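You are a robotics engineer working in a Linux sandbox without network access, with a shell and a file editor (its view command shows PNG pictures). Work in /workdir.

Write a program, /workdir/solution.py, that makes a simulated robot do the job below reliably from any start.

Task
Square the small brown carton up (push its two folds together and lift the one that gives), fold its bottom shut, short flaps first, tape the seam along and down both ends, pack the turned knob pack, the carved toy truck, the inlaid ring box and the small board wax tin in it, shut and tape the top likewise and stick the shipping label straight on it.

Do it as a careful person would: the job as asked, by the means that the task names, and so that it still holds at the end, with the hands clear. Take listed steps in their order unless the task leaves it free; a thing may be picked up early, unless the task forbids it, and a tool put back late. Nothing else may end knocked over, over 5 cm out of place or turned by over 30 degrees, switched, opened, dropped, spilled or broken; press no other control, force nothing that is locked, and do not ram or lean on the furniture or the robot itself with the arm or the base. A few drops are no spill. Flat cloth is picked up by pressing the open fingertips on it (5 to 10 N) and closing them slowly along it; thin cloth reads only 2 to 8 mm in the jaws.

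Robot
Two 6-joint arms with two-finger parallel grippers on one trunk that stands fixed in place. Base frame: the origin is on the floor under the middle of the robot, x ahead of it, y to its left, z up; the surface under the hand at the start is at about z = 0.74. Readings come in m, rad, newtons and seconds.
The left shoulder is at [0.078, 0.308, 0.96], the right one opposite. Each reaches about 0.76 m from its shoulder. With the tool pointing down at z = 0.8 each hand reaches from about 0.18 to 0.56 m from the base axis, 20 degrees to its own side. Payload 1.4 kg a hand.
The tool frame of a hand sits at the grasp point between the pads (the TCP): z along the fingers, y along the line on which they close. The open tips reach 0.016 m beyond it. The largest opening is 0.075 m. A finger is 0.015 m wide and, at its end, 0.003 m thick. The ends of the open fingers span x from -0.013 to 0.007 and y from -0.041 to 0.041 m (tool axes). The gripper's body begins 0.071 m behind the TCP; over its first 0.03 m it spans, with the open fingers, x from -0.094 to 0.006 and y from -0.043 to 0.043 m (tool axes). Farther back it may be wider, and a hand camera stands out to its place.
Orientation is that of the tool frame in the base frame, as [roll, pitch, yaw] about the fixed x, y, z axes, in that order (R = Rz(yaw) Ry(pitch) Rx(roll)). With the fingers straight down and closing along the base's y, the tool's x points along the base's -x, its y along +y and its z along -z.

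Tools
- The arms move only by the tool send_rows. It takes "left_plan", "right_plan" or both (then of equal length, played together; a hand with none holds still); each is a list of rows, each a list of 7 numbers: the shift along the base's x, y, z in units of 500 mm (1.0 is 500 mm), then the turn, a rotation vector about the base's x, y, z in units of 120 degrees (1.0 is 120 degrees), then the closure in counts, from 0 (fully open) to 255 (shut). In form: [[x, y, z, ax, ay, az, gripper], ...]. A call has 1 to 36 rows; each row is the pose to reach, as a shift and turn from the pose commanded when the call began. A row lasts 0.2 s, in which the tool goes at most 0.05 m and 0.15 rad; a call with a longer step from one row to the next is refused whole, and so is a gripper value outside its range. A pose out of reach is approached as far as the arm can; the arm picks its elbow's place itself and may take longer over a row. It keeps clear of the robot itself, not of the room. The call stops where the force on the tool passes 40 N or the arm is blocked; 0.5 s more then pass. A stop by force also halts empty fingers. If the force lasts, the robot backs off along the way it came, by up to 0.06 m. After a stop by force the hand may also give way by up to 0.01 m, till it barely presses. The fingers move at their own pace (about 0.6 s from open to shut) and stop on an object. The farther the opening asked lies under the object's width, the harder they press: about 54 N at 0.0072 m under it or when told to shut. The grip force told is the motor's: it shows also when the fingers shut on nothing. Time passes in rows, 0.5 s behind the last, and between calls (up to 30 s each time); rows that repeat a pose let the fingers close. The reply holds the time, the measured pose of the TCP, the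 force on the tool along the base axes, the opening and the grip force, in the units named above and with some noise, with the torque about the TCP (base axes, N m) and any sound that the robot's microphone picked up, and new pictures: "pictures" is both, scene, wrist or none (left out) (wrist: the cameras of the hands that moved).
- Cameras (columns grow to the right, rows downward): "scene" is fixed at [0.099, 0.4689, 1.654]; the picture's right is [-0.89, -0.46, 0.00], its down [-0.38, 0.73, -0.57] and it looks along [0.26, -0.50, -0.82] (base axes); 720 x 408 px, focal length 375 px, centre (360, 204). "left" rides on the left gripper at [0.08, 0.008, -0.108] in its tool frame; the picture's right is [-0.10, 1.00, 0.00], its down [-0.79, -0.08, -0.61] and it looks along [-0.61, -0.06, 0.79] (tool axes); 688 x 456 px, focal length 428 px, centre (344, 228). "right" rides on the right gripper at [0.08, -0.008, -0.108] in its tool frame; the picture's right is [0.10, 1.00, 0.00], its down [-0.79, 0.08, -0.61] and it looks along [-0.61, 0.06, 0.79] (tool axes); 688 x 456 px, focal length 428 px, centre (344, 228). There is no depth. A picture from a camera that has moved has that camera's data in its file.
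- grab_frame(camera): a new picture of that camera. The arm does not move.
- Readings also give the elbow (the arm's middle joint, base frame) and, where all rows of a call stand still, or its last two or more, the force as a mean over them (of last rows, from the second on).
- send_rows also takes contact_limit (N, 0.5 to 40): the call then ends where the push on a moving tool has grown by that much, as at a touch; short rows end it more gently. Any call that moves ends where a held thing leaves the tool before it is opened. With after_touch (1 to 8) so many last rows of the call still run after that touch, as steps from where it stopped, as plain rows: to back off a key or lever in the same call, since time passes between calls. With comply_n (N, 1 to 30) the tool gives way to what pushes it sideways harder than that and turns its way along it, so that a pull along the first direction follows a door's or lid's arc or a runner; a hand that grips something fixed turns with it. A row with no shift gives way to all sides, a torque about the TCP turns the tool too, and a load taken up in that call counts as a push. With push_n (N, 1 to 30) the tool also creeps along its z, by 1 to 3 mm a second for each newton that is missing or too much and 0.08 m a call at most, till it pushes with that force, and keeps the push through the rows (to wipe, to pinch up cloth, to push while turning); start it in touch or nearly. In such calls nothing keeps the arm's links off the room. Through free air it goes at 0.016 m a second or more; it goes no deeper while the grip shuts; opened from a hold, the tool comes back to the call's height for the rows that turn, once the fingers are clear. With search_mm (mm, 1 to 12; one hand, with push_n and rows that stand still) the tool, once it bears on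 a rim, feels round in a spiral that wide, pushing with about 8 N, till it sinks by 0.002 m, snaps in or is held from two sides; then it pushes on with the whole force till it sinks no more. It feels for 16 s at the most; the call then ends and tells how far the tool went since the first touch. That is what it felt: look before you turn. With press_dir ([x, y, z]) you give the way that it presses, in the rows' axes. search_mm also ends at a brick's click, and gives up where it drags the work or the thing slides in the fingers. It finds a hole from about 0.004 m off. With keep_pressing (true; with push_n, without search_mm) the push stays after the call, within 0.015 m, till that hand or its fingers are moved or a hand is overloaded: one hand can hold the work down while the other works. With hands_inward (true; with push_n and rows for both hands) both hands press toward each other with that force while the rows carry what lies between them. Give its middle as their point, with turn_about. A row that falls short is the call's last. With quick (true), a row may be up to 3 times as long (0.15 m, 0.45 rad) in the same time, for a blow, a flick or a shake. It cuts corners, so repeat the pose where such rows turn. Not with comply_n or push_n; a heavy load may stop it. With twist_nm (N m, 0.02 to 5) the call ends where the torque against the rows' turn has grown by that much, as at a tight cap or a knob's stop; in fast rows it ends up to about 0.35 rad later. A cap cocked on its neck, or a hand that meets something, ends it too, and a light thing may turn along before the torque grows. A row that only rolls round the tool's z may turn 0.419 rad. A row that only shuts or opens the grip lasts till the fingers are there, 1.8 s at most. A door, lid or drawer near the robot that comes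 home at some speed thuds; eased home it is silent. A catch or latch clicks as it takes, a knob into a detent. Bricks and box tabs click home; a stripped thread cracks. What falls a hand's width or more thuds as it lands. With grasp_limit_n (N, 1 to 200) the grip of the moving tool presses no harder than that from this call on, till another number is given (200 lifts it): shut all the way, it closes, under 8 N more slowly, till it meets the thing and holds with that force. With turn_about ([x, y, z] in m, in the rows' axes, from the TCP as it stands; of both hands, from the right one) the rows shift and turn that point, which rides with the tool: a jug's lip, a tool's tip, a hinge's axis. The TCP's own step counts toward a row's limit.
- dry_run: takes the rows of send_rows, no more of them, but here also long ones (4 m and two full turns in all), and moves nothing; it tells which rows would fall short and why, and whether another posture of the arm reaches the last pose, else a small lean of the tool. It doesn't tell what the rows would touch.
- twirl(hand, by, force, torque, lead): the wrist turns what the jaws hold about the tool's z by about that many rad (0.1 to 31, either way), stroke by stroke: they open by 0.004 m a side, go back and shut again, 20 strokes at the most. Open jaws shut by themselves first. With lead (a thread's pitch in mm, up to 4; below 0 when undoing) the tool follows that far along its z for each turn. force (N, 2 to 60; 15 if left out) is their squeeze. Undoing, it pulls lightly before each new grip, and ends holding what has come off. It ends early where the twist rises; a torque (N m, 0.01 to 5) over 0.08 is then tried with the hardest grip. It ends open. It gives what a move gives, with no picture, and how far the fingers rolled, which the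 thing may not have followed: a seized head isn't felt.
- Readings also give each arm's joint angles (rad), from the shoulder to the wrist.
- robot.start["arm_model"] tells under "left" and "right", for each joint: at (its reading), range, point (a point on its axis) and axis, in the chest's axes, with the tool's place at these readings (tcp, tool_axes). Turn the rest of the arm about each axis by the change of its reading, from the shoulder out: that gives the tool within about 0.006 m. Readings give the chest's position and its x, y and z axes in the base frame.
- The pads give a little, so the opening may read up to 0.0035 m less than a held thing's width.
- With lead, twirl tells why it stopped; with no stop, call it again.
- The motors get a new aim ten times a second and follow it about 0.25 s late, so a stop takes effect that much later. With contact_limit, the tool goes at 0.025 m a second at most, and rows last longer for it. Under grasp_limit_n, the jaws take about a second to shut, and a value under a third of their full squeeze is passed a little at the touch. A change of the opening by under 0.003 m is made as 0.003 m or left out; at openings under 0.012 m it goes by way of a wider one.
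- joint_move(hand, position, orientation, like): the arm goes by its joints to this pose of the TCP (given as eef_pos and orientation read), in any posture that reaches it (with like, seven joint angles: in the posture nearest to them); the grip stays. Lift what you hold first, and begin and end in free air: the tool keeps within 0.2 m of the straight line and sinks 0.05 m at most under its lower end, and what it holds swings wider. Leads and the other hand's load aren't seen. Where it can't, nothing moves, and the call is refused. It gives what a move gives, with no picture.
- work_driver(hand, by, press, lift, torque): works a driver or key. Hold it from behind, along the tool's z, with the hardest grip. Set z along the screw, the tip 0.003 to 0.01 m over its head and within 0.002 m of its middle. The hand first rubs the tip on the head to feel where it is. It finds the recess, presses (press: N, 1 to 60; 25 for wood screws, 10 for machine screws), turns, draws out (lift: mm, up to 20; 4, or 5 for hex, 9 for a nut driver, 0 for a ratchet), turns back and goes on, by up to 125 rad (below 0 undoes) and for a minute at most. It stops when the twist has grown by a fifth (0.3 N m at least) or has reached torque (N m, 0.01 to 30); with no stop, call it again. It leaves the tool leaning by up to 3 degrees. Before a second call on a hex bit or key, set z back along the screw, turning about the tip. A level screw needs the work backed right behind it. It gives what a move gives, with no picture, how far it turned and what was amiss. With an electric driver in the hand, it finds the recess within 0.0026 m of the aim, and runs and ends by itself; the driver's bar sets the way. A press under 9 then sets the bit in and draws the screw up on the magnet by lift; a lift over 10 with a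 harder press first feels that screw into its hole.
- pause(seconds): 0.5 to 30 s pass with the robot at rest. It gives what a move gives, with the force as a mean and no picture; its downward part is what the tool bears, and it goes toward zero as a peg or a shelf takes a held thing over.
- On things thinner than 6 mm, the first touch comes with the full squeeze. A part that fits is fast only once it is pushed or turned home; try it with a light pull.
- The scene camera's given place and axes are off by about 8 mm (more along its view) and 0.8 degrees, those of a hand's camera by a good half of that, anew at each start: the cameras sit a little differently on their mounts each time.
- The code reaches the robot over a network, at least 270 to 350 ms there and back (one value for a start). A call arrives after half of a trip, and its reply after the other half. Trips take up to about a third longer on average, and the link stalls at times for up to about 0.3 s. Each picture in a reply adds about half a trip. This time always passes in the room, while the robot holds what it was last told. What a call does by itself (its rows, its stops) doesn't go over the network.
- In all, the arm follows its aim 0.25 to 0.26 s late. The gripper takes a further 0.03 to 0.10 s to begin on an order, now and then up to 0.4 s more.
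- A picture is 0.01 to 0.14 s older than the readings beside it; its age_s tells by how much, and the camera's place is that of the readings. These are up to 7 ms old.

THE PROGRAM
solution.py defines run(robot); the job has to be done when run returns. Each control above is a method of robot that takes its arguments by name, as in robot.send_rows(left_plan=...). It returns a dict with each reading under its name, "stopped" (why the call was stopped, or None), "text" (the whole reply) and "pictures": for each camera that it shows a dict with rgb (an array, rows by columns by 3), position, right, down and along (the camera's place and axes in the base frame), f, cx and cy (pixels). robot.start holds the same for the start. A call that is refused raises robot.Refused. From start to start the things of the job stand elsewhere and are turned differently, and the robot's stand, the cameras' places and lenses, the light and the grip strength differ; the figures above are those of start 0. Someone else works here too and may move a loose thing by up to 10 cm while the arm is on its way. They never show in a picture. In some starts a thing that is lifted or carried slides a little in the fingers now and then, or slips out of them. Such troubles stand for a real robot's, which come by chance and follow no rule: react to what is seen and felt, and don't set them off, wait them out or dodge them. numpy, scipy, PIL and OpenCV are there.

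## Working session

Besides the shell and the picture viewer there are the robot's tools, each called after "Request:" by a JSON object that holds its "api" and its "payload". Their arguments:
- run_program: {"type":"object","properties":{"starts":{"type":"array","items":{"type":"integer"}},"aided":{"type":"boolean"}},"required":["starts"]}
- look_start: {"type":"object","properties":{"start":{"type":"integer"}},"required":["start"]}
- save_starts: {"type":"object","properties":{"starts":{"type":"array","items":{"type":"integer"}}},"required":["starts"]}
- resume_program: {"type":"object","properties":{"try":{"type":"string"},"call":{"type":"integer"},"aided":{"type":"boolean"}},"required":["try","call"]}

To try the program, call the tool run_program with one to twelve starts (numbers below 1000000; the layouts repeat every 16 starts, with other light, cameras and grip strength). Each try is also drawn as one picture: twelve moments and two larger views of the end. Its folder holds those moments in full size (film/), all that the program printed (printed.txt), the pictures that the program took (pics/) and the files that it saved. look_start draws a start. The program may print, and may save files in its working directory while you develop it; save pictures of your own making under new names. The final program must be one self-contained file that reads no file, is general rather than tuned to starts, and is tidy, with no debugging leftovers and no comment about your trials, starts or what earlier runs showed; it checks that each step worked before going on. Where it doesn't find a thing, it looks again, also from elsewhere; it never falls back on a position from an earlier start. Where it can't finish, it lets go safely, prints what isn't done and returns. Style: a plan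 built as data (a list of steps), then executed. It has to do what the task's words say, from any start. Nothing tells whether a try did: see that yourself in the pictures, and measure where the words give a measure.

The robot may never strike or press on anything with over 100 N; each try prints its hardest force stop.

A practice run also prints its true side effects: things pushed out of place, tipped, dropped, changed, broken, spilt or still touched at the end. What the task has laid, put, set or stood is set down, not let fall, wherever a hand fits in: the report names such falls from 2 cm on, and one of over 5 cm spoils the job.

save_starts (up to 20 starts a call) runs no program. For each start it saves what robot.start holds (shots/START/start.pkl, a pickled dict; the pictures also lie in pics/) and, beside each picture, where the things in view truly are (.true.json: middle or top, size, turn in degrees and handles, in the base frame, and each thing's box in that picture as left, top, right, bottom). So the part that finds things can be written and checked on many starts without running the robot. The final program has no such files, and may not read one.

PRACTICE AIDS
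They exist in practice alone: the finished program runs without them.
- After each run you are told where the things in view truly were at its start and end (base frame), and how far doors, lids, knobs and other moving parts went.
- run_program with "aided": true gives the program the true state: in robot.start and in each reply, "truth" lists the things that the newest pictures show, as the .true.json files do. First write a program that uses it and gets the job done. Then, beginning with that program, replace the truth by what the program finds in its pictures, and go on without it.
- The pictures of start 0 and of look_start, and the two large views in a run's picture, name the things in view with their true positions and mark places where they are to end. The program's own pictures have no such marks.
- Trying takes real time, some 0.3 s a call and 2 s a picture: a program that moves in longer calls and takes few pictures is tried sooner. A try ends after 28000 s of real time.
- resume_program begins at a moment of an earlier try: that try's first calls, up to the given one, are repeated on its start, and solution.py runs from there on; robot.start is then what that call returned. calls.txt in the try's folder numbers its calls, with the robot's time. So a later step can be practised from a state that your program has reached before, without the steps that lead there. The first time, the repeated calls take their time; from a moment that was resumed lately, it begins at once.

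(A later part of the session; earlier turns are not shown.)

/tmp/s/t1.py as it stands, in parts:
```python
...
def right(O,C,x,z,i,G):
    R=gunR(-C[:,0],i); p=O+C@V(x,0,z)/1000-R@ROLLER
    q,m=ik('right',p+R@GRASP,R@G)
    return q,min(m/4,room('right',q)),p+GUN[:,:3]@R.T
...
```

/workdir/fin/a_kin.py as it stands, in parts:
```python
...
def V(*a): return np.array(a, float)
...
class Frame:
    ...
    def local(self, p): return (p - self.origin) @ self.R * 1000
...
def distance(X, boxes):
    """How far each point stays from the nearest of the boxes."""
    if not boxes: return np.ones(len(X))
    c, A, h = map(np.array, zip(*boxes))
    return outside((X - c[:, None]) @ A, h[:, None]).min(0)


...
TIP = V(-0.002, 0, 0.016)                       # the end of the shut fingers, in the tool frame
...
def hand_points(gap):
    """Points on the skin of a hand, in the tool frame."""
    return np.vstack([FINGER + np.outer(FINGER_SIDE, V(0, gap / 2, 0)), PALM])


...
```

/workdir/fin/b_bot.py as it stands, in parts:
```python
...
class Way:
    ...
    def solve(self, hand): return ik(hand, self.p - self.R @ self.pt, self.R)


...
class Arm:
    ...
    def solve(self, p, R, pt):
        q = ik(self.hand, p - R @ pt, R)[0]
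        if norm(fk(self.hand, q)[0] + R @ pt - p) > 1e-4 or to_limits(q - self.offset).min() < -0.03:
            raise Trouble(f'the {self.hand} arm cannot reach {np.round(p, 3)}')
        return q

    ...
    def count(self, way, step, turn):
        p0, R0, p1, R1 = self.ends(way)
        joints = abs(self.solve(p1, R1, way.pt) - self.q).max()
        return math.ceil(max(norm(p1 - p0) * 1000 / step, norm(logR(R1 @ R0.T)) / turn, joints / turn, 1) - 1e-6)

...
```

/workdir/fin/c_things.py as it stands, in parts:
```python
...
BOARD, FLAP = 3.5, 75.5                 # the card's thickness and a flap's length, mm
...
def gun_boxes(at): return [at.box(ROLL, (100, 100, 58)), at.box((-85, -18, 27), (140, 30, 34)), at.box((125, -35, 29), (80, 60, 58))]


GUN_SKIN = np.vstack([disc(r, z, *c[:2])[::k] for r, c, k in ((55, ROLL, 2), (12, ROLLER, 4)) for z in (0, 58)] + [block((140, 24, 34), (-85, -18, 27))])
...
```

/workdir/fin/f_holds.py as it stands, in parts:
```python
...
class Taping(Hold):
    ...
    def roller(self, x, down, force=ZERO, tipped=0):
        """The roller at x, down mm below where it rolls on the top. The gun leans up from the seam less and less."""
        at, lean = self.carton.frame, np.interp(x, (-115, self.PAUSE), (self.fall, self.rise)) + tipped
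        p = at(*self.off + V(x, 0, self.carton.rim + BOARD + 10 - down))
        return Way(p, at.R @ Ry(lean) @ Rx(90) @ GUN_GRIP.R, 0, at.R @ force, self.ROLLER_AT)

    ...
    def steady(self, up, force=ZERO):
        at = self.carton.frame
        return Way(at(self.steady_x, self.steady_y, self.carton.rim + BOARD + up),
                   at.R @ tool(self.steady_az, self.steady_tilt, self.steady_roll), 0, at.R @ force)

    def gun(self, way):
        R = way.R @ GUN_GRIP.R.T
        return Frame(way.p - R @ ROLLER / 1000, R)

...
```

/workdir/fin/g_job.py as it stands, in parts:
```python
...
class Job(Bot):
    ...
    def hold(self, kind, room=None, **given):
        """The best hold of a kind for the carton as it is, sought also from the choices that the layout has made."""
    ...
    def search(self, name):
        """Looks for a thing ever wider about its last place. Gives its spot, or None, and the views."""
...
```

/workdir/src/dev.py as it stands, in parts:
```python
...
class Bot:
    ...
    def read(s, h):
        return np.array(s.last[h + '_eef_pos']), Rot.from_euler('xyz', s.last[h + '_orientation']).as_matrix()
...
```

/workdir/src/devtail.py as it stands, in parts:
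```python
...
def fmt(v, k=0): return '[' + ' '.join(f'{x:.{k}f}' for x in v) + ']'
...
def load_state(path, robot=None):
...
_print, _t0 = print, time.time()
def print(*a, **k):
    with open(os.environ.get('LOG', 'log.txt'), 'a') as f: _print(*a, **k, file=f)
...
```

View /workdir/pics/a.png

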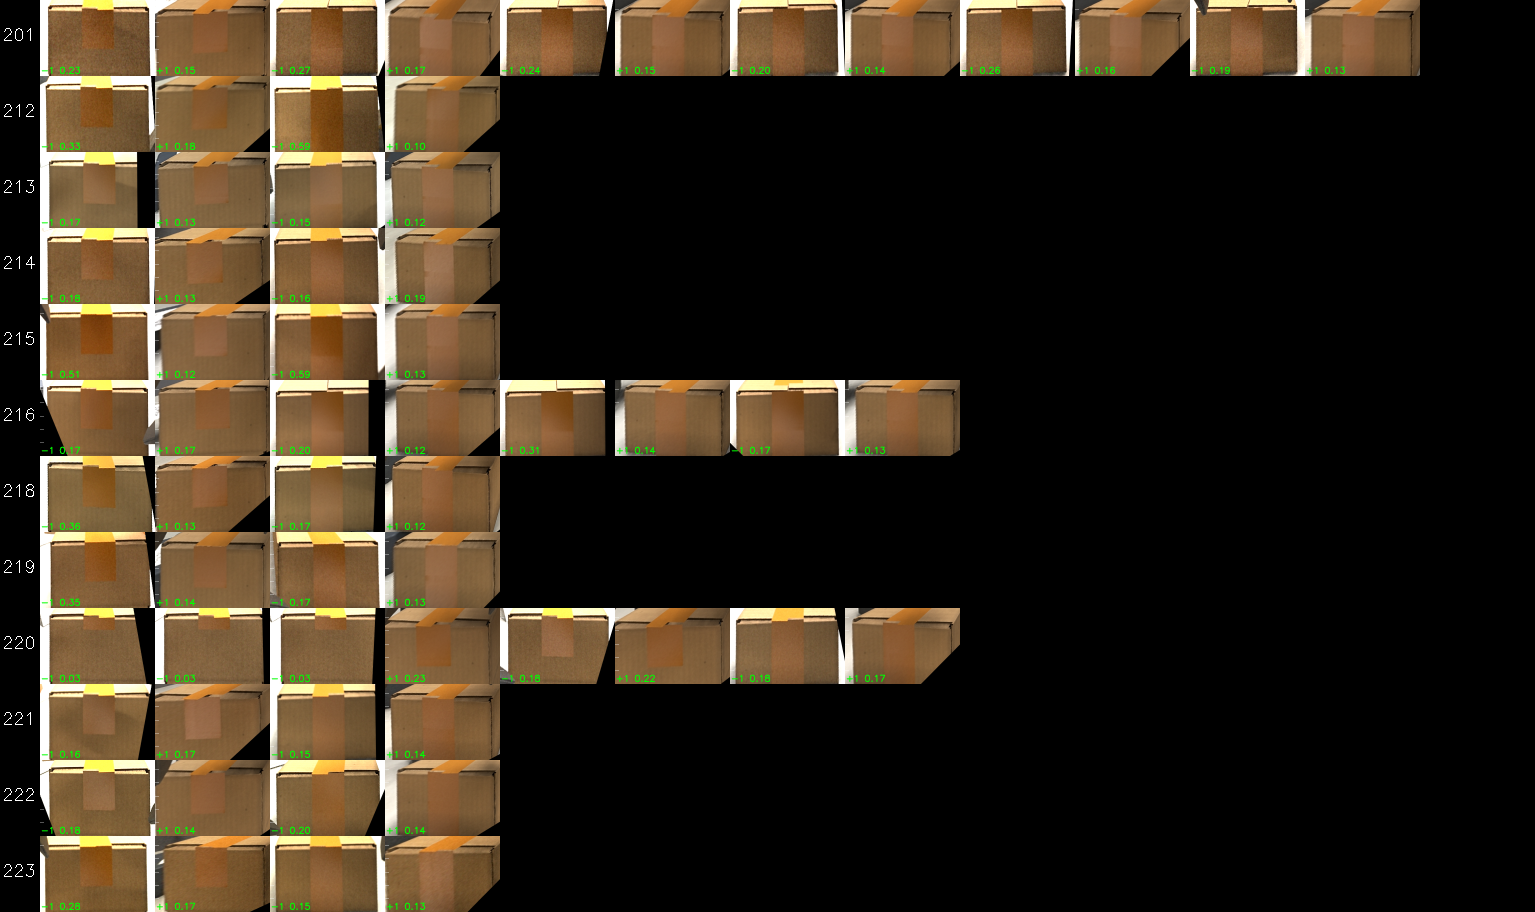

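```bash
cd /workdir && sed -n '/^15 tape/,$p' runs/108_start212/log.txt | cut -c1-170 | head -70; cat fin/l_label.py
```

```text
15 tape the top #739 cpu9 real2191 m261 
16 make way to the label #739 cpu1 real2192 m261 
  Labelling -12 -51 38 34 125 18 104 | 0.9
  label [707 -85 -91] 0.95
  gap 0.00
  label [713 -80 -93] 0.19
  label [735 -78 -110] 0.78
  TROUBLE #758 label: the left arm cannot reach [ 0.688 -0.048  0.825]
  see #770 [428 -101 -42] 0.64 n5 sk90 [90 90 90 90]
  Labelling -4 -19 13 34 138 19 114 | 1.5
  label [733 -79 -109] 0.88
  gap 5.10
  label [741 -81 -110] 0.96
  #791 NOTE stopped in row 5 (left hand): the force on the tool passed its limit at 40 N (the readings []
  #792 realigned left
  #793 realigned right
  #794 NOTE stopped in row 3 (left hand): the force on the tool passed its limit at 40 N (the readings []
  #795 realigned left
  #796 realigned right
  gap 0.00
  #797 NOTE stopped in row 4 (left hand): the force on the tool passed its limit at 40 N (the readings []
  #798 realigned left
  #799 realigned right
  label [747 -83 -110] 0.91
  #806 NOTE stopped in row 5 (left hand): the force on the tool passed its limit at 40 N (the readings []
  #807 realigned left
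  #808 realigned right
  gap 0.00
  label [750 -90 -111] 0.72
  #816 NOTE stopped in row 5 (left hand): the force on the tool passed its limit at 40 N (the readings []
  #817 realigned left
  #818 realigned right
  gap 0.00
  TROUBLE #821 label: the label cannot be taken
  see #833 [427 -101 -42] 0.69 n5 sk90 [90 90 90 90]
  Labelling -5 -23 14 34 137 19 117 | 2.1
  label [760 -90 -110] 0.87
  #840 NOTE stopped in row 6 (left hand): the force on the tool passed its limit at 40 N (the readings []
  #841 realigned left
  #842 realigned right
  gap 0.00
  label [776 -98 -112] 0.73
  #853 NOTE stopped in row 1 (left hand): the force on the tool passed its limit at 40 N (the readings []
  #854 realigned left
  #855 realigned right
  gap 27.70
  label [773 -106 -112] 0.57
  gap 0.00
  label [774 -104 -112] 0.55
  gap 0.00
  TROUBLE #877 label: the label cannot be taken
  see #889 [428 -101 -44] 0.77 n5 sk90 [90 90 90 90]
  Labelling -31 2 19 33 126 18 107 | 5.3
  label [773 -105 -112] 0.48
  gap 0.00
  label [773 -107 -112] 0.57
  gap 0.00
  label [774 -105 -112] 0.57
  gap 0.00
  label [782 -111 -112] 0.69
  TROUBLE #929 label: the left arm cannot reach [ 0.746 -0.063  0.825]
  see #941 [424 -104 -44] 0.70 n5 sk90 [90 90 90 90]
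  Labelling -0 -25 12 34 132 19 108 | 6.7
  label [799 -117 -112] 0.90
  TROUBLE #949 label: the left arm cannot reach [ 0.746 -0.096  0.825]
  see #961 [429 -100 -43] 0.74 n5 sk90 [90 90 90 90]
FAILED 17 stick the label on #961: the left arm cannot reach [ 0.746 -0.096  0.825]

# ---------------------------------------------------------------- labelling

def labelling(job, room, spot):
    holds = [Labelling.suited(room, carton=job.carton.but(spot=spot), feeder=job.spots['feeder'], roll=roll) for roll in (90, -90)]
    return min(holds, key=lambda hold: hold.left_over)


def make_way_to_label(job):
    """Slides the carton aside where it stands too near the feeder."""
    tried = []
    for aside in np.arange(0, 0.13, 0.025):
        tried.append(labelling(job, fixtures(job), job.carton.spot - V(0, aside, 0)))
        if tried[-1].left_over < 1: break
    hold = min(tried, key=lambda hold: hold.left_over)
    slide(job, Turning, hold.carton.spot, lambda job: labelling(job, fixtures(job), job.carton.spot).left_over < 1.2)


def peel(job, hold):
    """Pinches the label's end and peels it off the feeder."""
    for hold.deeper in (0, 3, -3, 6):
        spot, views = job.see_label(hold.feeder, job.boxes())
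        if spot is None: spot, _ = job.see_label(feeder(views + [job.eyes.look('scene')], job.near, job.sides[1]), job.boxes())
        if spot is None: continue
        job.spots['feeder'] = hold.feeder = spot
        job.gather({'left': hold.peel(0, 36).back(40)})
        job.move({'left': hold.peel(0, 36)}, step=8, hold=1); job.settle('left')
        job.move({'left': hold.peel(0)}, hold=3)
        job.log_text(f'gap {job.left.gap:.2f}')
        if 0.05 < job.left.gap < 1:
            job.move({'left': [hold.peel(share) for share in (0.25, 0.5, 1)]}, step=5, hold=1)
            job.see_carton('right')
            hold.carton = job.carton
            job.go('left', hold.lay(55))
            if job.left.gap > 0.15 or fit_label([job.eyes.look('scene')], spot, (8, 4))[1] < 0.6: return
        else:
            job.move({'left': hold.peel(0, 36)}, hold=2)
            job.withdraw({'left': hold.peel(0, 36).back(45)}, step=8)
    raise Trouble('the label cannot be taken')


def straighten(job, hold):
    """Holds the label over the carton, and takes out what it is seen to hang askew or aside."""
    x = V(hold.HALF - LABEL[1] * cos(55), 0, job.carton.rim + LABEL[1] * sin(55), 0, 45)
    for _ in range(2):
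        job.go('left', hold.lay(55)); job.settle('left')
        sides = [job.carton.frame.along(ahead, -0.5, 1) for ahead in (0.1, 0.7)]
        views = list(job.tour('right', hold.hanging(x)[0][:1] * 2, job.boxes() + hold.hanging(x), (0.2, 0.32), sides))
        seen, share = fit_outline(views, hold.hanging, x, V(8, 8, 8, 8, 6), (20, 12, 6, 4), field=paper)
        job.log_hang(seen - x, share, views, hold.hanging(seen))
        if share < 0.4 or (abs(seen[1]) < 9 and abs(seen[3]) < 3): return
        hold.aside, hold.askew = hold.aside + seen[1], hold.askew + seen[3]
    job.move({'left': hold.lay(55)}, step=8, hold=1)


def dab(job, hold, x, y):
    job.move({'right': hold.dab(x, y, 12)})
    job.move({'right': [hold.dab(x, y, 3), *(hold.dab(x, y, 0, force) for force in (2, 4, 6))]}, step=5, hold=1)


def label(job):
    hold = labelling(job, job.room('carton'), job.carton.spot)
    job.log_hold(hold)
    job.rest('right')
    peel(job, hold)
    straighten(job, hold)
    job.move({'left': [hold.lay(angle) for angle in (40, 25, 7)]}, step=5, hold=1)
    with contextlib.suppress(Trouble):
        job.travel('right', hold.dab(50, 0, 35), job.boxes())
        dab(job, hold, 25, 0)
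    job.move({'left': hold.lay(7, 14)}, hold=2)
    job.withdraw({'left': hold.lay(7, 14).back(35)}, step=5)
    job.withdraw({'right': job.right.goal().back(0, 35)})
    job.rest('left')


def press_label(job):
    """Presses the whole label down, from the end that is stuck already to the one that was held."""
    hold = labelling(job, job.room('carton'), job.carton.spot)
    def seen():
        views = job.see_carton('right')
        return fit_outline(views, hold.hanging, V(-hold.HALF, 0, job.carton.rim + BOARD, 0, 0), V(10, 10, 0.5, 8, 0.5), (24, 14, 6, 4), field=paper)

    (start, aside, _, askew, _), share = seen()
    if share < 0.5: raise Trouble('the label is not to be seen on the carton')
    hold.carton = job.carton
    job.go('right', hold.dab(45, 0, 25))
    for k, along in enumerate(np.linspace(LABEL[1] - 9, 7, 7)):
        for across in (-26, 0, 26)[::(-1) ** k]:
            x, y, _ = V(start, aside, 0) + Rz(askew) @ V(along, across, 0)
            dab(job, hold, x, y)
            job.move({'right': hold.dab(x, y, 10)})
    job.withdraw({'right': job.right.goal().back(0, 40)})
    x, share = seen()
    job.log_text(f'label lies {fmt(x, 1)} {share:.2f}')
    if share < 0.5 or abs(x[3]) > 8: raise Trouble('the label does not lie straight')
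```

```bash
cd /workdir && grep -h "^  tape \[" runs/108_start201/log.txt runs/108_start216/log.txt | cut -c1-40; for s in 201 216 213; do echo == $s; sed -n '/^14 fold/,/heard taken/p' runs/108_start$s/log.txt | tail -22 | head -19 | cut -c1-150; done; python3 - <<'E'
import cv2,numpy as np
ims=[cv2.imread(f'/workdir/runs/108_start{s}/peek.png') for s in (201,216)]
cv2.imwrite('/workdir/pics/a.png',cv2.resize(np.vstack([ims[0],ims[1][:228]]),None,fx=.8,fy=.8))
E
```

```text
  tape [nan 0.71 0.71 0.70 0.72] 
  tape [0.13 0.15 0.69 0.71 0.68] 
  tape [0.20 0.13 0.69 0.70 0.71] 
  tape [0.10 0.03 0.71 0.72 0.70] 
  tape [0.06 0.67 0.69 0.71 0.69] 
  tape [0.09 0.73 0.70 0.72 0.64] 
  tape [0.65 0.66 0.65 0.68 0.67] 
  tape [0.02 0.02 0.69 0.72 0.71] 
  tape [0.12 0.66 0.67 0.67 0.68] 
  tape [0.31 0.66 0.67 0.69 0.63] 
== 201
#602 r[256 -419 80] F[-1 -0 1] g22 
  Taping 83 41.84 -61 28 -22 52 -48 28 -57 | 1.2
#606 r[157 20 260] F[1 2 1] g22 
#607 l[-64 1 136] F[0 -1 -3] 
#608 l[-64 1 108] F[0 -0 -10] g39 
#609 l[-65 0 106] F[-0 -0 -14] g39 
#610 r[122 0 52] F[-5 -0 -1] g22 l[-64 2 106] F[3 -0 -16] g39  heard: rip
#611 r[122 1 81] F[-5 -1 0] g22  heard: rip
#612 r[123 0 90] F[-4 -1 1] g22 
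#613 r[122 1 95] F[-4 -1 0] g22 
#614 r[114 2 105] F[-3 0 -2] g22  heard: rip
#615 r[74 -6 107] F[1 1 -7] g22 l[-66 -0 105] F[-0 0 -15] g39  heard: rip
#616 r[54 -8 107] F[-0 1 -6] g22  heard: rip
#617 l[-62 2 126] F[-1 -0 1] g40 
#618 l[-28 52 103] F[-0 0 -15] 
#619 r[-93 -12 106] F[-1 0 -4] g22  heard: rip, rip
#620 r[-131 -1 78] F[0 0 0] g22  heard: snap
#621 r[-113 -4 86] F[6 1 -0] g22 l[-31 49 102] F[-3 1 -16]  heard: rip
#622 r[-114 -1 48] F[4 -1 1] g22  heard: rip
== 216
#638 r[159 20 259] F[0 1 1] g22 
#639 l[-68 -1 136] F[0 0 -3] 
#640 l[-67 -2 105] F[0 1 -9] g39 
#641 l[-68 -3 104] F[-0 1 -13] g39 
#642 r[121 1 53] F[-5 0 -0] g22 l[-68 -3 104] F[3 1 -15] g39  heard: rip
#643 r[121 2 81] F[-5 -1 1] g22  heard: rip
#644 r[122 1 90] F[-4 -0 1] g22  heard: rip
#645 r[122 0 93] F[-4 -1 1] g22 
#646 r[122 0 97] F[-4 -1 1] g22 
#647 r[120 1 105] F[-4 -1 0] g22 
#648 r[101 3 117] F[-2 1 -3] g22  heard: rip
#649 r[77 -2 114] F[1 1 -8] g22 l[-69 -4 103] F[-0 1 -15] g39  heard: rip
#650 r[60 -3 114] F[-0 0 -6] g22  heard: rip
#651 l[-66 -0 126] F[-0 0 2] g40 
#652 l[-24 53 101] F[-0 0 -16] 
#653 r[-93 -6 114] F[-1 -0 -5] g22  heard: rip, rip
#654 r[-133 0 88] F[1 1 -0] g22 
#655 r[-116 -2 89] F[6 1 0] g22 l[-27 51 100] F[-3 0 -16]  heard: snap, rip
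#656 r[-118 1 54] F[5 -0 -0] g22  heard: rip
== 213
#620 l[-61 0 167] F[-0 -0 1] 
#623 r[157 19 259] F[0 1 1] g22 
#624 l[-62 -0 137] F[0 -0 -3] 
#625 l[-62 -2 106] F[-0 0 -9] g39 
#626 l[-63 -2 104] F[-1 0 -13] g39 
#627 r[122 3 55] F[-6 -1 0] g22 l[-62 -1 104] F[3 0 -15] g39  heard: rip
#628 r[121 2 84] F[-6 -2 1] g22  heard: rip
#629 r[123 2 90] F[-5 -2 2] g22 
#630 r[123 0 96] F[-4 -1 1] g22 
#631 r[121 1 102] F[-4 -0 0] g22  heard: rip
#632 r[113 3 111] F[-3 -0 -1] g22 
#633 r[80 -4 112] F[1 1 -7] g22 l[-64 -2 103] F[-0 0 -15] g39  heard: rip
#634 r[58 -4 111] F[-0 -0 -5] g22  heard: rip
#635 l[-63 -2 128] F[-0 0 1] g40 
#636 l[-29 53 102] F[-0 0 -15] 
#637 r[-92 -11 111] F[-0 1 -5] g22  heard: rip, rip, rip
#638 r[-132 -0 85] F[0 1 0] g22  heard: rip
#639 r[-116 -3 87] F[6 1 -0] g22 l[-32 52 101] F[-3 0 -16]  heard: rip
#640 r[-117 2 50] F[6 -0 -1] g22  heard: rip
```

View /workdir/pics/a.png

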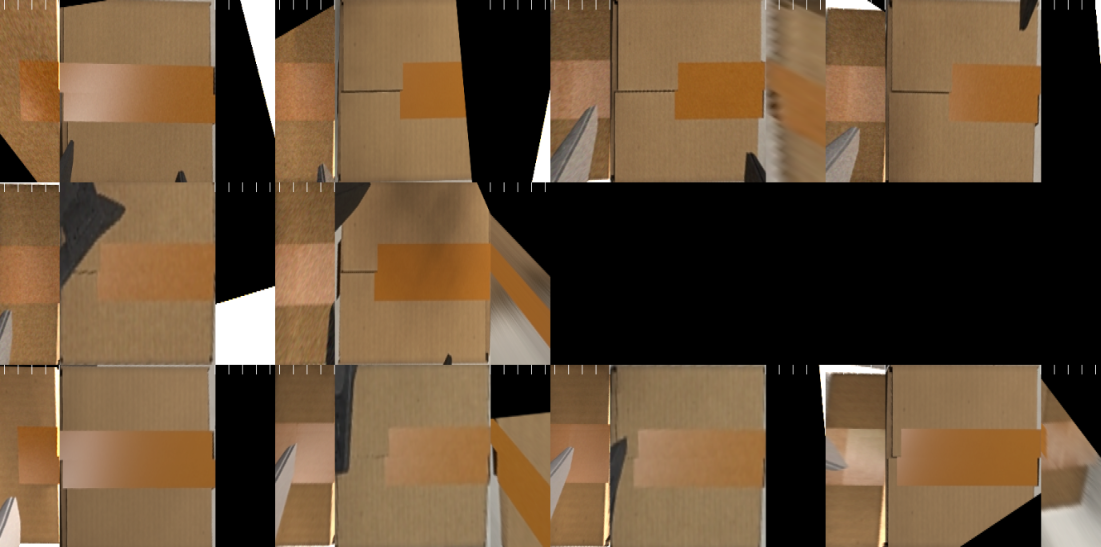

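```bash
cd /workdir && grep -n "class Labelling" -A42 fin/f_holds.py; for s in 219 220; do echo == $s; sed -n '/^16 make/,/^17 /p' runs/108_start$s/log.txt | grep "label\|gap\|NOTE" | cut -c1-70 | tr '\n' ';'; done; grep -h "^  label \[" runs/10[23]_start{100,84,68,52,20}/log.txt 2>/dev/null | tr '\n' ';'
```

```text
326:class Labelling(Hold):
327-    """The left hand pinches the jutting end of the label at the spot feeder, peels it off and lays it along the carton's seam.
328-    The right fingertip keeps it there while the left fingers let go."""
329-    CHOICES = dict(x=(0, 6), az=(0, 14), dip=(15, 4), lay_dip=(33, 3), dab_az=(130, 25), dab_tilt=(18, 5), dab_roll=(90, 40))
330-    HALF = LABEL[1] / 2
331-    aside, askew = 0, 0     # by how much the held label has been seen to be off, in mm and degrees
332-    deeper = 0              # how much farther in than usual it is pinched, mm
333-
334-    def pinch(self, at, back, up, dip, gap=0):
335-        """The fingers on the end of a label, which is back mm behind the frame at and up mm above it."""
336-        return Way(at(self.x, -back, up), at.R @ Rx(-dip) @ tool(90 + self.az, 90, self.roll), gap, pt=ZERO)
337-
338-    def peel(self, share, gap=0):
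339-        path = (self.HALF - self.deeper, 50 - self.deeper, 60), (10, 38, 85), (self.dip, 28, 28)
340-        back, up, dip = (np.interp(share, (0, 0.5, 1), marks) for marks in path)
341-        return self.pinch(on_table(*self.feeder), back, LABEL_HEIGHT + up, dip, gap)
342-
343-    def lay(self, angle, gap=0):
344-        """The label's far end lies in its place, and the held one is raised about it by this angle."""
345-        at, back = self.carton.frame, (LABEL[1] - 2) * cos(angle)
346-        end = Frame(at(self.HALF - back, -self.aside, self.carton.rim + BOARD), at.R @ Rz(-90 - self.askew))
347-        return self.pinch(end, 0, LABEL[1] * sin(angle), self.lay_dip, gap)
348-
349-    def hanging(self, x):
350-        """The label as a box while it hangs over the carton: its held end's place, and its turn and slope."""
351-        end = Frame(self.carton.frame(*x[:3]), self.carton.frame.R @ Rz(x[3]) @ Ry(x[4]))
352-        return [end.box((self.HALF, 0, 0), LABEL, Rz(90))]
353-
354-    def dab(self, x, y, up=0, force=0):
355-        at = self.carton.frame
356-        return Way(at(x, y, self.carton.rim + BOARD + up), at.R @ tool(self.dab_az, self.dab_tilt, self.dab_roll), 0, -UP * force)
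357-
358-    def strains(self, room):
359-        boxes = self.carton.boxes()
360-        strain = [room.bears(corners(boxes[::3]).mean(1), 10), room.keeps(skin(boxes[::3], 0.04), 20)]
361-        for way in (self.peel(0, 36).back(40), self.peel(0, 36), self.peel(1)):
362-            strain += room.strain({'left': way}, boxes, 22)
363-        for ways in ({'left': self.lay(55)}, {'left': self.lay(7), 'right': self.dab(25, 0, 0, 6)}, {'left': self.lay(7, 8).back(35), 'right': self.dab(25, 0, 25)},
364-                     {'right': self.dab(-50, 28, 0, 6)}, {'right': self.dab(50, 28, 0, 6)}):
365-            strain += room.strain(ways, boxes, 2)
366-        return strain
367-
368-
== 219
16 make way to the label #650 cpu1 real2011 m296 ;  label [552 -6 -75] 0.77;  gap 0.00;  label [551 -7 -74] 0.65;  gap 0.00;  label [551 -5 -74] 0.63;  gap 0.00;  label [552 -5 -74] 0.66;  gap 0.00;  TROUBLE #700 label: the label cannot be taken;  label [551 -8 -75] 0.64;  gap 0.00;  label [554 -9 -74] 0.80;  gap 0.30;  gaps {'0.0': 5, '0.3': 21};17 stick the label on #761 cpu9 real2302 m296 ;== 220
16 make way to the label #737 cpu1 real2244 m294 ;  label [497 94 -118] 0.77;  gap 0.00;  label [495 96 -119] 0.81;  gap 0.00;  label [495 95 -118] 0.87;  gap 0.00;  label [495 96 -119] 0.86;  gap 0.00;  TROUBLE #787 label: the label cannot be taken;  label [495 95 -118] 0.87;  gap 0.00;  label [493 94 -118] 0.81;  gap 0.00;  label [496 97 -118] 0.85;  gap 0.00;  label [494 94 -118] 0.87;  gap 0.00;  TROUBLE #851 label: the label cannot be taken;  label [497 96 -118] 0.81;  gap 0.00;  label [497 96 -118] 0.79;  gap 0.00;  label [494 94 -119] 0.84;  gap 0.00;  label [485 96 -120] 0.76;  gap 0.40;  gaps {'0.0': 24, '0.4': 8};17 stick the label on #934 cpu16 real2633 m294 ;  label [708 -81 -92] 0.96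;  label [712 -81 -91] 0.65;
```

```bash
cd /workdir; python3 - <<'E'
import re,glob
for f in sorted(glob.glob('runs/108_*/log.txt')):
    L=open(f).read().split('\n')
    for k,l in enumerate(L):
        m=re.match(r'#\d+ r\[(-[89]\d|-10\d) (-?\d+) (\d+)\] F(\[[^\]]*\])',l)
        if m and 'rip' in l and re.match(r'#\d+ l\[',L[k-1]):
            a=[x for x in L[k-4:k] if ' r[' in x][-1]; h=[x for x in L[k:k+14] if 'heard taken' in x]
            t=[x for x in L[max(0,k-30):k] if 'Taping' in x]
            print(f[14:17],re.search(r'r\[[^\]]*\] F\[[^\]]*\]',a)[0],'->',m[0].split(' ',1)[1],l.count('rip'),'|',L[k+1].split(' ',1)[1][:60].replace('g22  heard:',''),'|',L[k+2].split(' ',1)[1][:15],h and h[0][-5:])
E
grep -n "^GUN_GRIP\|^ROLLER\|^GUN_SKIN\|def gun_boxes" -A3 fin/*.py | cut -c1-220 | head -30; grep -n "def put" -B1 -A3 fin/h_carry.py | head -5
```

```text
201 r[54 -6 182] F[-0 1 -6] -> r[-94 -9 183] F[0 1 -5] 4 | r[-133 0 156] F[0 0 1] g22  | r[-112 -6 161]  dTrue
201 r[54 -8 107] F[-0 1 -6] -> r[-93 -12 106] F[-1 0 -4] 2 | r[-131 -1 78] F[0 0 0]  snap | r[-113 -4 86] F False
201 r[57 -8 107] F[-0 1 -8] -> r[-96 -11 107] F[-0 0 -6] 1 | r[-133 -2 79] F[1 2 -0] g22  | r[-109 -10 86]  False
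201 r[58 -4 112] F[-0 1 -9] -> r[-98 -10 110] F[1 2 -10] 2 | r[-137 -1 83] F[2 2 -1] g22  | r[-114 -6 90] F False
212 r[62 -1 187] F[-0 -0 -6] -> r[-91 -5 188] F[-0 0 -6] 3 | r[-130 0 162] F[0 0 0]  rip | r[-115 1 166] F dTrue
212 r[60 -2 115] F[-0 0 -6] -> r[-92 -6 115] F[-0 0 -6] 3 | r[-131 1 89] F[0 0 1] g22  | r[-119 2 90] F[ dTrue
213 r[56 -5 183] F[-0 -0 -5] -> r[-95 -6 184] F[-0 0 -5] 3 | r[-135 1 156] F[0 0 0] g22  | r[-114 -2 162]  dTrue
213 r[58 -4 111] F[-0 -0 -5] -> r[-92 -11 111] F[-0 1 -5] 3 | r[-132 -0 85] F[0 1 0]  rip | r[-116 -3 87] F dTrue
214 r[60 -6 182] F[-0 1 -5] -> r[-89 -5 184] F[-1 -1 -5] 3 | r[-128 1 158] F[0 0 0] g22  | r[-110 -5 161]  dTrue
214 r[60 -4 109] F[-0 -1 -4] -> r[-92 -8 111] F[-0 0 -5] 3 | r[-128 0 84] F[0 0 0] g22  | r[-111 -5 87] F dTrue
215 r[61 0 189] F[-0 -0 -6] -> r[-94 -6 187] F[0 1 -6] 3 | r[-133 -0 162] F[1 1 -0] g22  | r[-117 -3 165]  dTrue
215 r[59 -3 115] F[-0 0 -6] -> r[-93 -8 113] F[0 1 -7] 3 | r[-133 0 86] F[1 1 -1] g22  | r[-117 -2 91] F dTrue
216 r[54 -4 183] F[-0 0 -6] -> r[-95 -7 185] F[-1 -0 -5] 3 | r[-134 1 160] F[0 0 1] g22  | r[-111 -6 164]  dTrue
216 r[60 -3 114] F[-0 0 -6] -> r[-93 -6 114] F[-1 -0 -5] 2 | r[-133 0 88] F[1 1 -0] g22  | r[-116 -2 89] F False
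216 r[62 -1 116] F[-0 -0 -7] -> r[-91 -6 115] F[-1 -1 -6] 3 | r[-132 0 89] F[0 0 1] g22  | r[-114 -6 90] F False
216 r[59 -3 112] F[-1 -1 -7] -> r[-93 -7 113] F[-1 -1 -7] 3 | r[-135 1 86] F[0 0 0] g22  | r[-112 -10 89]  False
218 r[55 -4 182] F[-0 -0 -5] -> r[-95 -5 182] F[-2 -2 -4] 3 | r[-134 0 153] F[-0 -0 1] g22  | r[-113 -3 159]  dTrue
218 r[53 -3 113] F[-0 -0 -5] -> r[-99 -6 111] F[-1 -0 -5] 3 | r[-135 -0 82] F[0 0 1] g22  | r[-118 -4 85] F dTrue
219 r[63 -3 186] F[-0 -0 -5] -> r[-91 -6 186] F[-1 -0 -5] 3 | r[-133 1 159] F[1 1 0]  rip | r[-116 -0 165]  dTrue
219 r[59 -5 113] F[-0 0 -5] -> r[-96 -7 113] F[0 1 -6] 3 | r[-135 1 86] F[2 2 -1] g22  | r[-119 2 94] F[ dTrue
220 r[59 0 188] F[-0 -0 -6] -> r[-92 -5 187] F[-1 -0 -5] 3 | r[-132 1 161] F[0 0 0]  rip | r[-117 -1 164]  False
220 r[61 -2 184] F[-0 -0 -6] -> r[-91 -8 185] F[0 2 -7] 3 | r[-131 1 158] F[1 1 0] g22  | r[-110 -4 162]  dTrue
220 r[53 -3 111] F[-0 -1 -5] -> r[-96 -7 112] F[-0 0 -6] 3 | r[-136 1 85] F[0 0 0]  rip | r[-119 -5 87] F dTrue
221 r[62 -1 188] F[-0 -0 -6] -> r[-89 -5 189] F[-1 0 -6] 3 | r[-130 0 163] F[0 1 0]  rip | r[-113 -3 166]  dTrue
221 r[58 -3 113] F[-0 0 -6] -> r[-93 -6 114] F[-1 -1 -4] 3 | r[-132 -0 87] F[0 0 1]  rip | r[-119 -2 88] F dTrue
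222 r[62 -3 185] F[-0 0 -6] -> r[-91 -6 187] F[-0 0 -6] 3 | r[-127 -2 161] F[0 1 0]  rip | r[-114 -0 162]  dTrue
222 r[56 -3 111] F[-0 -0 -5] -> r[-95 -5 113] F[-0 -0 -6] 3 | r[-132 1 86] F[-0 -0 1]  rip | r[-117 -3 88] F dTrue
223 r[59 -1 185] F[-0 -0 -5] -> r[-94 -5 185] F[-0 0 -6] 3 | r[-131 -1 159] F[0 0 0] g22  | r[-118 -3 160]  dTrue
223 r[55 -6 110] F[-0 1 -6] -> r[-93 -8 111] F[-1 -1 -5] 3 | r[-131 -0 84] F[-0 -0 1] g22  | r[-117 -4 85] F dTrue
fin/c_things.py:9:GUN_GRIP = Frame((-0.055, -0.018, 0.025), tool(180, -12))       # the tool's place on the gun while it tapes
fin/c_things.py-10-
fin/c_things.py-11-
fin/c_things.py-12-def panels(frame, skew, upper, lower):
--
fin/c_things.py:72:def gun_boxes(at): return [at.box(ROLL, (100, 100, 58)), at.box((-85, -18, 27), (140, 30, 34)), at.box((125, -35, 29), (80, 60, 58))]
fin/c_things.py-73-
fin/c_things.py-74-
fin/c_things.py:75:GUN_SKIN = np.vstack([disc(r, z, *c[:2])[::k] for r, c, k in ((55, ROLL, 2), (12, ROLLER, 4)) for z in (0, 58)] + [block((140, 24, 34), (-85, -18, 27))])
fin/c_things.py-76-
fin/c_things.py-77-
fin/c_things.py-78-def rolled_gun(spot, roll, pitch):
102-
103:def put(job, name, hand, grip, spot):
104-    """Sets the thing in a hand down at spot. False where it has slipped out."""
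105-    if not bring(job, name, hand, grasp(spot, grip, up=45)): return False
106-    job.move({hand: grasp(spot, grip, up=12)}, step=15, hold=1); job.settle(hand)
```

```bash
cd /workdir && sed -n 1,10p fin/c_things.py | cut -c1-200; cat > /tmp/g.py <<'E'
exec(open('/workdir/tools/L.py').read())
for run in ('108_start201','108_start216','108_start213','108_start222'):
    job=load_state(f'/workdir/runs/{run}/s15.pkl'); job.log_hold=lambda h:None; h=job.hold(Taping,firm=1); at=job.carton.frame; top=job.carton.rim+BOARD
    _print(run,fmt(h.choices,0),'off',fmt(np.degrees(job.right.offset),1))
    for x in (52,0,-30,-60,-100):
        w=h.roller(x,0); g=h.gun(w); P=np.array([at.local(p) for p in g.origin+GUN_SKIN@g.R.T/1000]); H=np.array([at.local(p) for p in w.p+(hand_points(.022)-w.pt)@w.R.T])
        far=P[abs(P[:,0]-x)>22]; k=far[:,2].argmin(); j=H[:,2].argmin(); s=h.steady(0); Lp=s.p+(hand_points(0)-TIP)@s.R.T
        _print('  ',x,'gun low',fmt(far[k]-V(0,0,top)),'hand low',fmt(H[j]-V(0,0,top)),'left',f'{distance(Lp,gun_boxes(g)).min()*1000:.0f}','q',fmt(w.solve('right')[0],2))
E
python3 /tmp/g.py; ls runs/108_start201/film; grep -n "tape\|lean\|degree" -i notes* NOTES* 2>/dev/null | head
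```

```text
# ---------------------------------------------------------------- the things

BOARD, FLAP = 3.5, 75.5                 # the card's thickness and a flap's length, mm
LENGTH, WIDTH, HEIGHT = 220, 150, 101   # the carton inside, mm
GOODS = {'knob pack': (80, 48, 36), 'toy truck': (92, 44, 38), 'ring box': (52, 52, 38), 'wax tin': (56, 56, 30)}
LABEL, LABEL_HEIGHT, LEAFLET_LEAN = (76, 114, 0.2), 75, 35
ROLL, ROLLER, HANDLE = V(40, 8, 29), V(151, -52, 29), V(-75, -18, 25)       # the middles of these parts in the gun's frame
GUN_RESTS = {0: 0, 90: -7, -90: -19, 180: 0}    # how the gun can lie: its roll about the handle, 0 on its plate, and its pitch then
GUN_GRIP = Frame((-0.055, -0.018, 0.025), tool(180, -12))       # the tool's place on the gun while it tapes

108_start201 [83 42 -61 28 -22 52 -48 28 -57] off [1.7 -1.0 1.3 -1.2 0.5 -3.3]
   52 gun low [105 29 73] hand low [48 -114 141] left 30 q [0.05 -0.16 2.19 -0.14 0.72 -0.37]
   0 gun low [38 29 83] hand low [-33 -114 137] left 18 q [0.38 -0.49 2.46 -0.18 1.09 -0.46]
   -30 gun low [-2 29 87] hand low [-79 -114 132] left 12 q [0.68 -0.61 2.57 -0.20 1.40 -0.51]
   -60 gun low [-97 29 86] hand low [-124 -114 125] left 12 q [1.02 -0.63 2.64 -0.26 1.76 -0.58]
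   -100 gun low [-150 29 78] hand low [-183 -114 112] left 23 q [1.42 -0.46 2.68 -0.46 2.19 -0.68]
108_start216 [83 40 -63 29 -19 52 -44 29 -54] off [0.1 -1.2 0.9 1.7 -1.2 -0.6]
   52 gun low [105 29 73] hand low [48 -114 141] left 30 q [0.18 -0.20 2.24 -0.22 1.00 -0.26]
   0 gun low [37 29 83] hand low [-34 -114 137] left 17 q [0.60 -0.39 2.42 -0.26 1.45 -0.39]
   -30 gun low [-3 29 88] hand low [-81 -114 131] left 12 q [0.88 -0.40 2.47 -0.31 1.75 -0.46]
   -60 gun low [-99 29 85] hand low [-127 -114 123] left 12 q [1.14 -0.31 2.48 -0.41 2.03 -0.55]
   -100 gun low [-151 29 77] hand low [-186 -114 110] left 21 q [1.42 -0.09 2.43 -0.57 2.33 -0.67]
108_start213 [83 40 -60 28 -23 52 -40 30 -41] off [-0.9 -0.2 0.3 -1.7 -1.9 -4.1]
   52 gun low [105 29 73] hand low [48 -114 141] left 28 q [0.09 -0.16 2.19 -0.19 0.86 -0.31]
   0 gun low [37 29 83] hand low [-34 -114 137] left 14 q [0.46 -0.42 2.43 -0.24 1.28 -0.42]
   -30 gun low [-3 29 88] hand low [-81 -114 131] left 12 q [0.75 -0.48 2.52 -0.28 1.58 -0.50]
   -60 gun low [-99 29 85] hand low [-127 -114 123] left 10 q [1.05 -0.44 2.56 -0.37 1.90 -0.58]
   -100 gun low [-151 29 77] hand low [-186 -114 110] left 20 q [1.37 -0.24 2.56 -0.56 2.25 -0.69]
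108_start222 [83 40 -62 28 -22 52 -44 29 -41] off [-0.3 -0.4 1.0 0.1 -0.2 2.4]
   52 gun low [104 29 73] hand low [47 -114 141] left 22 q [0.16 -0.14 2.18 -0.22 0.94 -0.29]
   0 gun low [36 29 84] hand low [-35 -114 137] left 12 q [0.55 -0.36 2.40 -0.27 1.36 -0.41]
   -30 gun low [-4 29 88] hand low [-82 -114 131] left 12 q [0.82 -0.39 2.47 -0.32 1.65 -0.49]
   -60 gun low [-99 29 85] hand low [-127 -114 123] left 11 q [1.09 -0.33 2.50 -0.42 1.94 -0.57]
   -100 gun low [-152 29 77] hand low [-186 -114 109] left 21 q [1.38 -0.13 2.48 -0.59 2.26 -0.70]
00_0s.png
01_129s.png
02_301s.png
03_649s.png
04_852s.png
05_1149s.png
06_1451s.png
07_1725s.png
08_1920s.png
09_2122s.png
10_2316s.png
11_2506s.png
```

```bash
cd /workdir; for f in runs/10[0-38]_*/log.txt; do g=$(grep -h "^  gap \|^  label \[" $f | sed 's/  gap /g/; s/  label \[\(.*\)\] \(.*\)/(\1|\2)/' | tr -d '\n' | cut -c1-150); n=$(grep -c "^  gap " $f); [ $n -gt 1 ] && echo "${f:5:12} $g"; done; echo one-go: $(for f in runs/10[0-38]_*/log.txt; do [ $(grep -c "^  gap " $f) = 1 ] && echo x; done | wc -l); awk '/^14 fold/,0' runs/108_start201/log.txt | grep -A4 "^#[0-9]* l\[-[0-9]* [45][0-9] 10" | grep -v "^--" | tail -10 | cut -c1-110; sed -n 78,95p fin/c_things.py | grep -i "feeder"; grep -n "feeder" fin/c_things.py; grep -h "Labelling" runs/108_start2{19,20,13,14,15,18,21,22,23}/log.txt | uniq
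python3 - <<'E'
import cv2,glob,os,numpy as np
def pick(run,lo,hi,cam='left'): return [f for f in sorted(glob.glob(f'runs/{run}/pics/*_{cam}.png'),key=lambda f:int(os.path.basename(f).split('_')[0])) if lo<=int(os.path.basename(f).split('_')[0])<=hi]
for r in ('108_start220','108_start212'): print([os.path.basename(f)[:4] for f in pick(r,700,930)])
E
```

```text
100_start53/ (524 82 -101|0.78)g0.00(525 82 -101|1.00)g0.30
100_start55/ (639 113 -66|0.78)g0.10(641 114 -67|0.70)g0.10(644 111 -67|0.70)g0.10(642 112 -66|0.73)g0.10(644 113 -66|0.65)g0.10(645 112 -67|0.68)g0.10(644 110 -67
100_start59/ (551 -7 -74|0.72)g0.00(552 -7 -74|0.59)g0.00(554 -7 -73|0.69)g0.00(550 -9 -74|0.53)g0.40
101_start61/ (508 -6 -62|0.70)g0.00(490 2 -62|0.68)g0.20
101_start70/ (525 62 -109|1.00)g0.00(529 61 -110|0.84)g0.30
103_start115 (493 -12 -89|0.89)(494 -13 -89|0.53)g0.00(493 -11 -89|0.86)g0.30
108_start212 (707 -83 -91|1.00)(707 -85 -91|0.95)g0.00(713 -80 -93|0.19)(735 -78 -110|0.78)(733 -79 -109|0.88)g5.10(741 -81 -110|0.96)g0.00(747 -83 -110|0.91)g0.00
108_start216 (627 39 -101|1.00)(626 38 -101|0.99)g0.00(627 35 -101|0.58)g0.30
108_start219 (550 -4 -73|0.78)(552 -6 -75|0.77)g0.00(551 -7 -74|0.65)g0.00(551 -5 -74|0.63)g0.00(552 -5 -74|0.66)g0.00(551 -8 -75|0.64)g0.00(554 -9 -74|0.80)g0.30
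108_start220 (498 95 -118|1.00)(497 94 -118|0.77)g0.00(495 96 -119|0.81)g0.00(495 95 -118|0.87)g0.00(495 96 -119|0.86)g0.00(495 95 -118|0.87)g0.00(493 94 -118|0.81
one-go: 39
#839 l[-28 53 102] F[-0 0 -15] 
#840 r[-98 -10 110] F[1 2 -10] g22  heard: rip, rip
#841 r[-137 -1 83] F[2 2 -1] g22 
#842 r[-114 -6 90] F[9 2 -2] g22 l[-30 50 102] F[-3 0 -16]  heard: snap, rip
#843 r[-114 -4 52] F[7 -0 -0] g22  heard: rip, snap, rip
#916 l[-23 51 102] F[-0 0 -15] 
#917 r[-101 -9 106] F[1 1 -8] g22  heard: snap
#918 r[-134 0 76] F[-0 -0 1] g22 
#919 r[-106 -8 84] F[7 -0 0] g22 l[-25 49 102] F[-3 0 -16] 
#920 r[-107 -8 48] F[7 0 -1] g22  heard: rip
    if name == 'feeder': return [at.box((0, 26, 37.5), (120, 118, 75)), at.box((0, 0, LABEL_HEIGHT), LABEL)]
88:    if name == 'feeder': return [at.box((0, 26, 37.5), (120, 118, 75)), at.box((0, 0, LABEL_HEIGHT), LABEL)]
  Labelling -7 -64 27 36 132 18 93 | 0.9
  Labelling -8 -62 26 34 135 19 97 | 0.9
  Labelling -1 -11 18 33 130 18 90 | 0.0
  Labelling -1 -11 19 33 130 18 90 | 0.1
  Labelling -0 -8 18 33 138 20 118 | 0.1
  Labelling 0 3 17 33 133 18 130 | 0.0
  Labelling -1 -17 17 33 127 18 129 | 0.1
  Labelling 0 0 15 33 130 18 90 | 0.0
  Labelling -27 -56 24 31 125 18 104 | 0.8
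  Labelling 2 13 19 33 137 18 125 | 0.1
  Labelling 0 -2 17 33 129 18 99 | 0.0
['711_', '713_', '774_', '776_', '783_', '788_', '790_', '800_', '802_', '814_', '817_', '826_', '829_', '841_', '843_', '851_', '854_', '863_', '866_', '876_', '879_', '890_', '893_', '906_', '908_', '916_', '919_', '928_']
['720_', '722_', '775_', '777_', '784_', '789_', '799_', '802_', '810_', '812_', '820_', '823_', '834_', '849_', '851_', '860_', '874_', '876_', '884_', '895_', '907_', '916_', '930_']
```

```bash
cd /workdir; for r in $(ls runs | cut -d_ -f1 | uniq | tail -45); do n=$(ls -d runs/${r}_* | wc -l); [ $n -le 6 ] && echo "$r n=$n" $(cat runs/${r}_*/log.txt 2>/dev/null | grep -E "^[0-9]+ .*real" | sed -n '1p;$p' | sed -E 's/^([0-9]+) .*(#[0-9]+) .*(real[0-9]+).*/\1\2\3/'); done; grep -E "^(5|6|14) .*real" runs/108_start201/log.txt | cut -c1-70; tail -12 runs/108_start216/log.txt | cut -c1-110
```

```text
064 n=5
065 n=2
066 n=1
067 n=1
068 n=1
069 n=1
070 n=1
071 n=1
072 n=1
073 n=1
074 n=1
075 n=1
076 n=1
077 n=1
078 n=1
079 n=1
080 n=1
081 n=1
082 n=1
083 n=1
084 n=1
085 n=1
086 n=1
087 n=1
088 n=1
089 n=1
090 n=1
091 n=1
092 n=1
093 n=1
095 n=1
096 n=1 4#209real490 4#209real490
097 n=1 4#217real408 4#217real408
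098 n=1 4#198real22 4#198real22
106 n=6 0#42real76 2#216real354
5 fold the long bottom flaps #192 cpu2 real668 m293 
6 tape the bottom #274 cpu10 real945 m293 
14 fold the long top flaps #583 cpu2 real1860 m293 
  see #866 [417 -103 -45] 0.62 n3 sk90 [90 90 90 90]
  hang [-2.0 7.0 3.6 -0.1 -1.7] 0.68 None
  TROUBLE #882 label: the controller broke the call off; the robot may have moved
  #884 NOTE None ['left hand out of reach, approached as far as the arm can: row 6 (row 6: joint 4 at its end 
  #885 realigned left
  TROUBLE #886 let_go: the controller broke the call off; the robot may have moved
  TROUBLE #886 see_carton: the controller broke the call off; the robot may have moved
  Labelling -2 -24 15 33 130 18 90 | 0.1
  TROUBLE #886 label: the controller broke the call off; the robot may have moved
  #887 NOTE None ["left hand out of reach, approached as far as the arm can: row 1 (row 1: the arm can't take 
  #888 realigned left
  #889 realigned right
```

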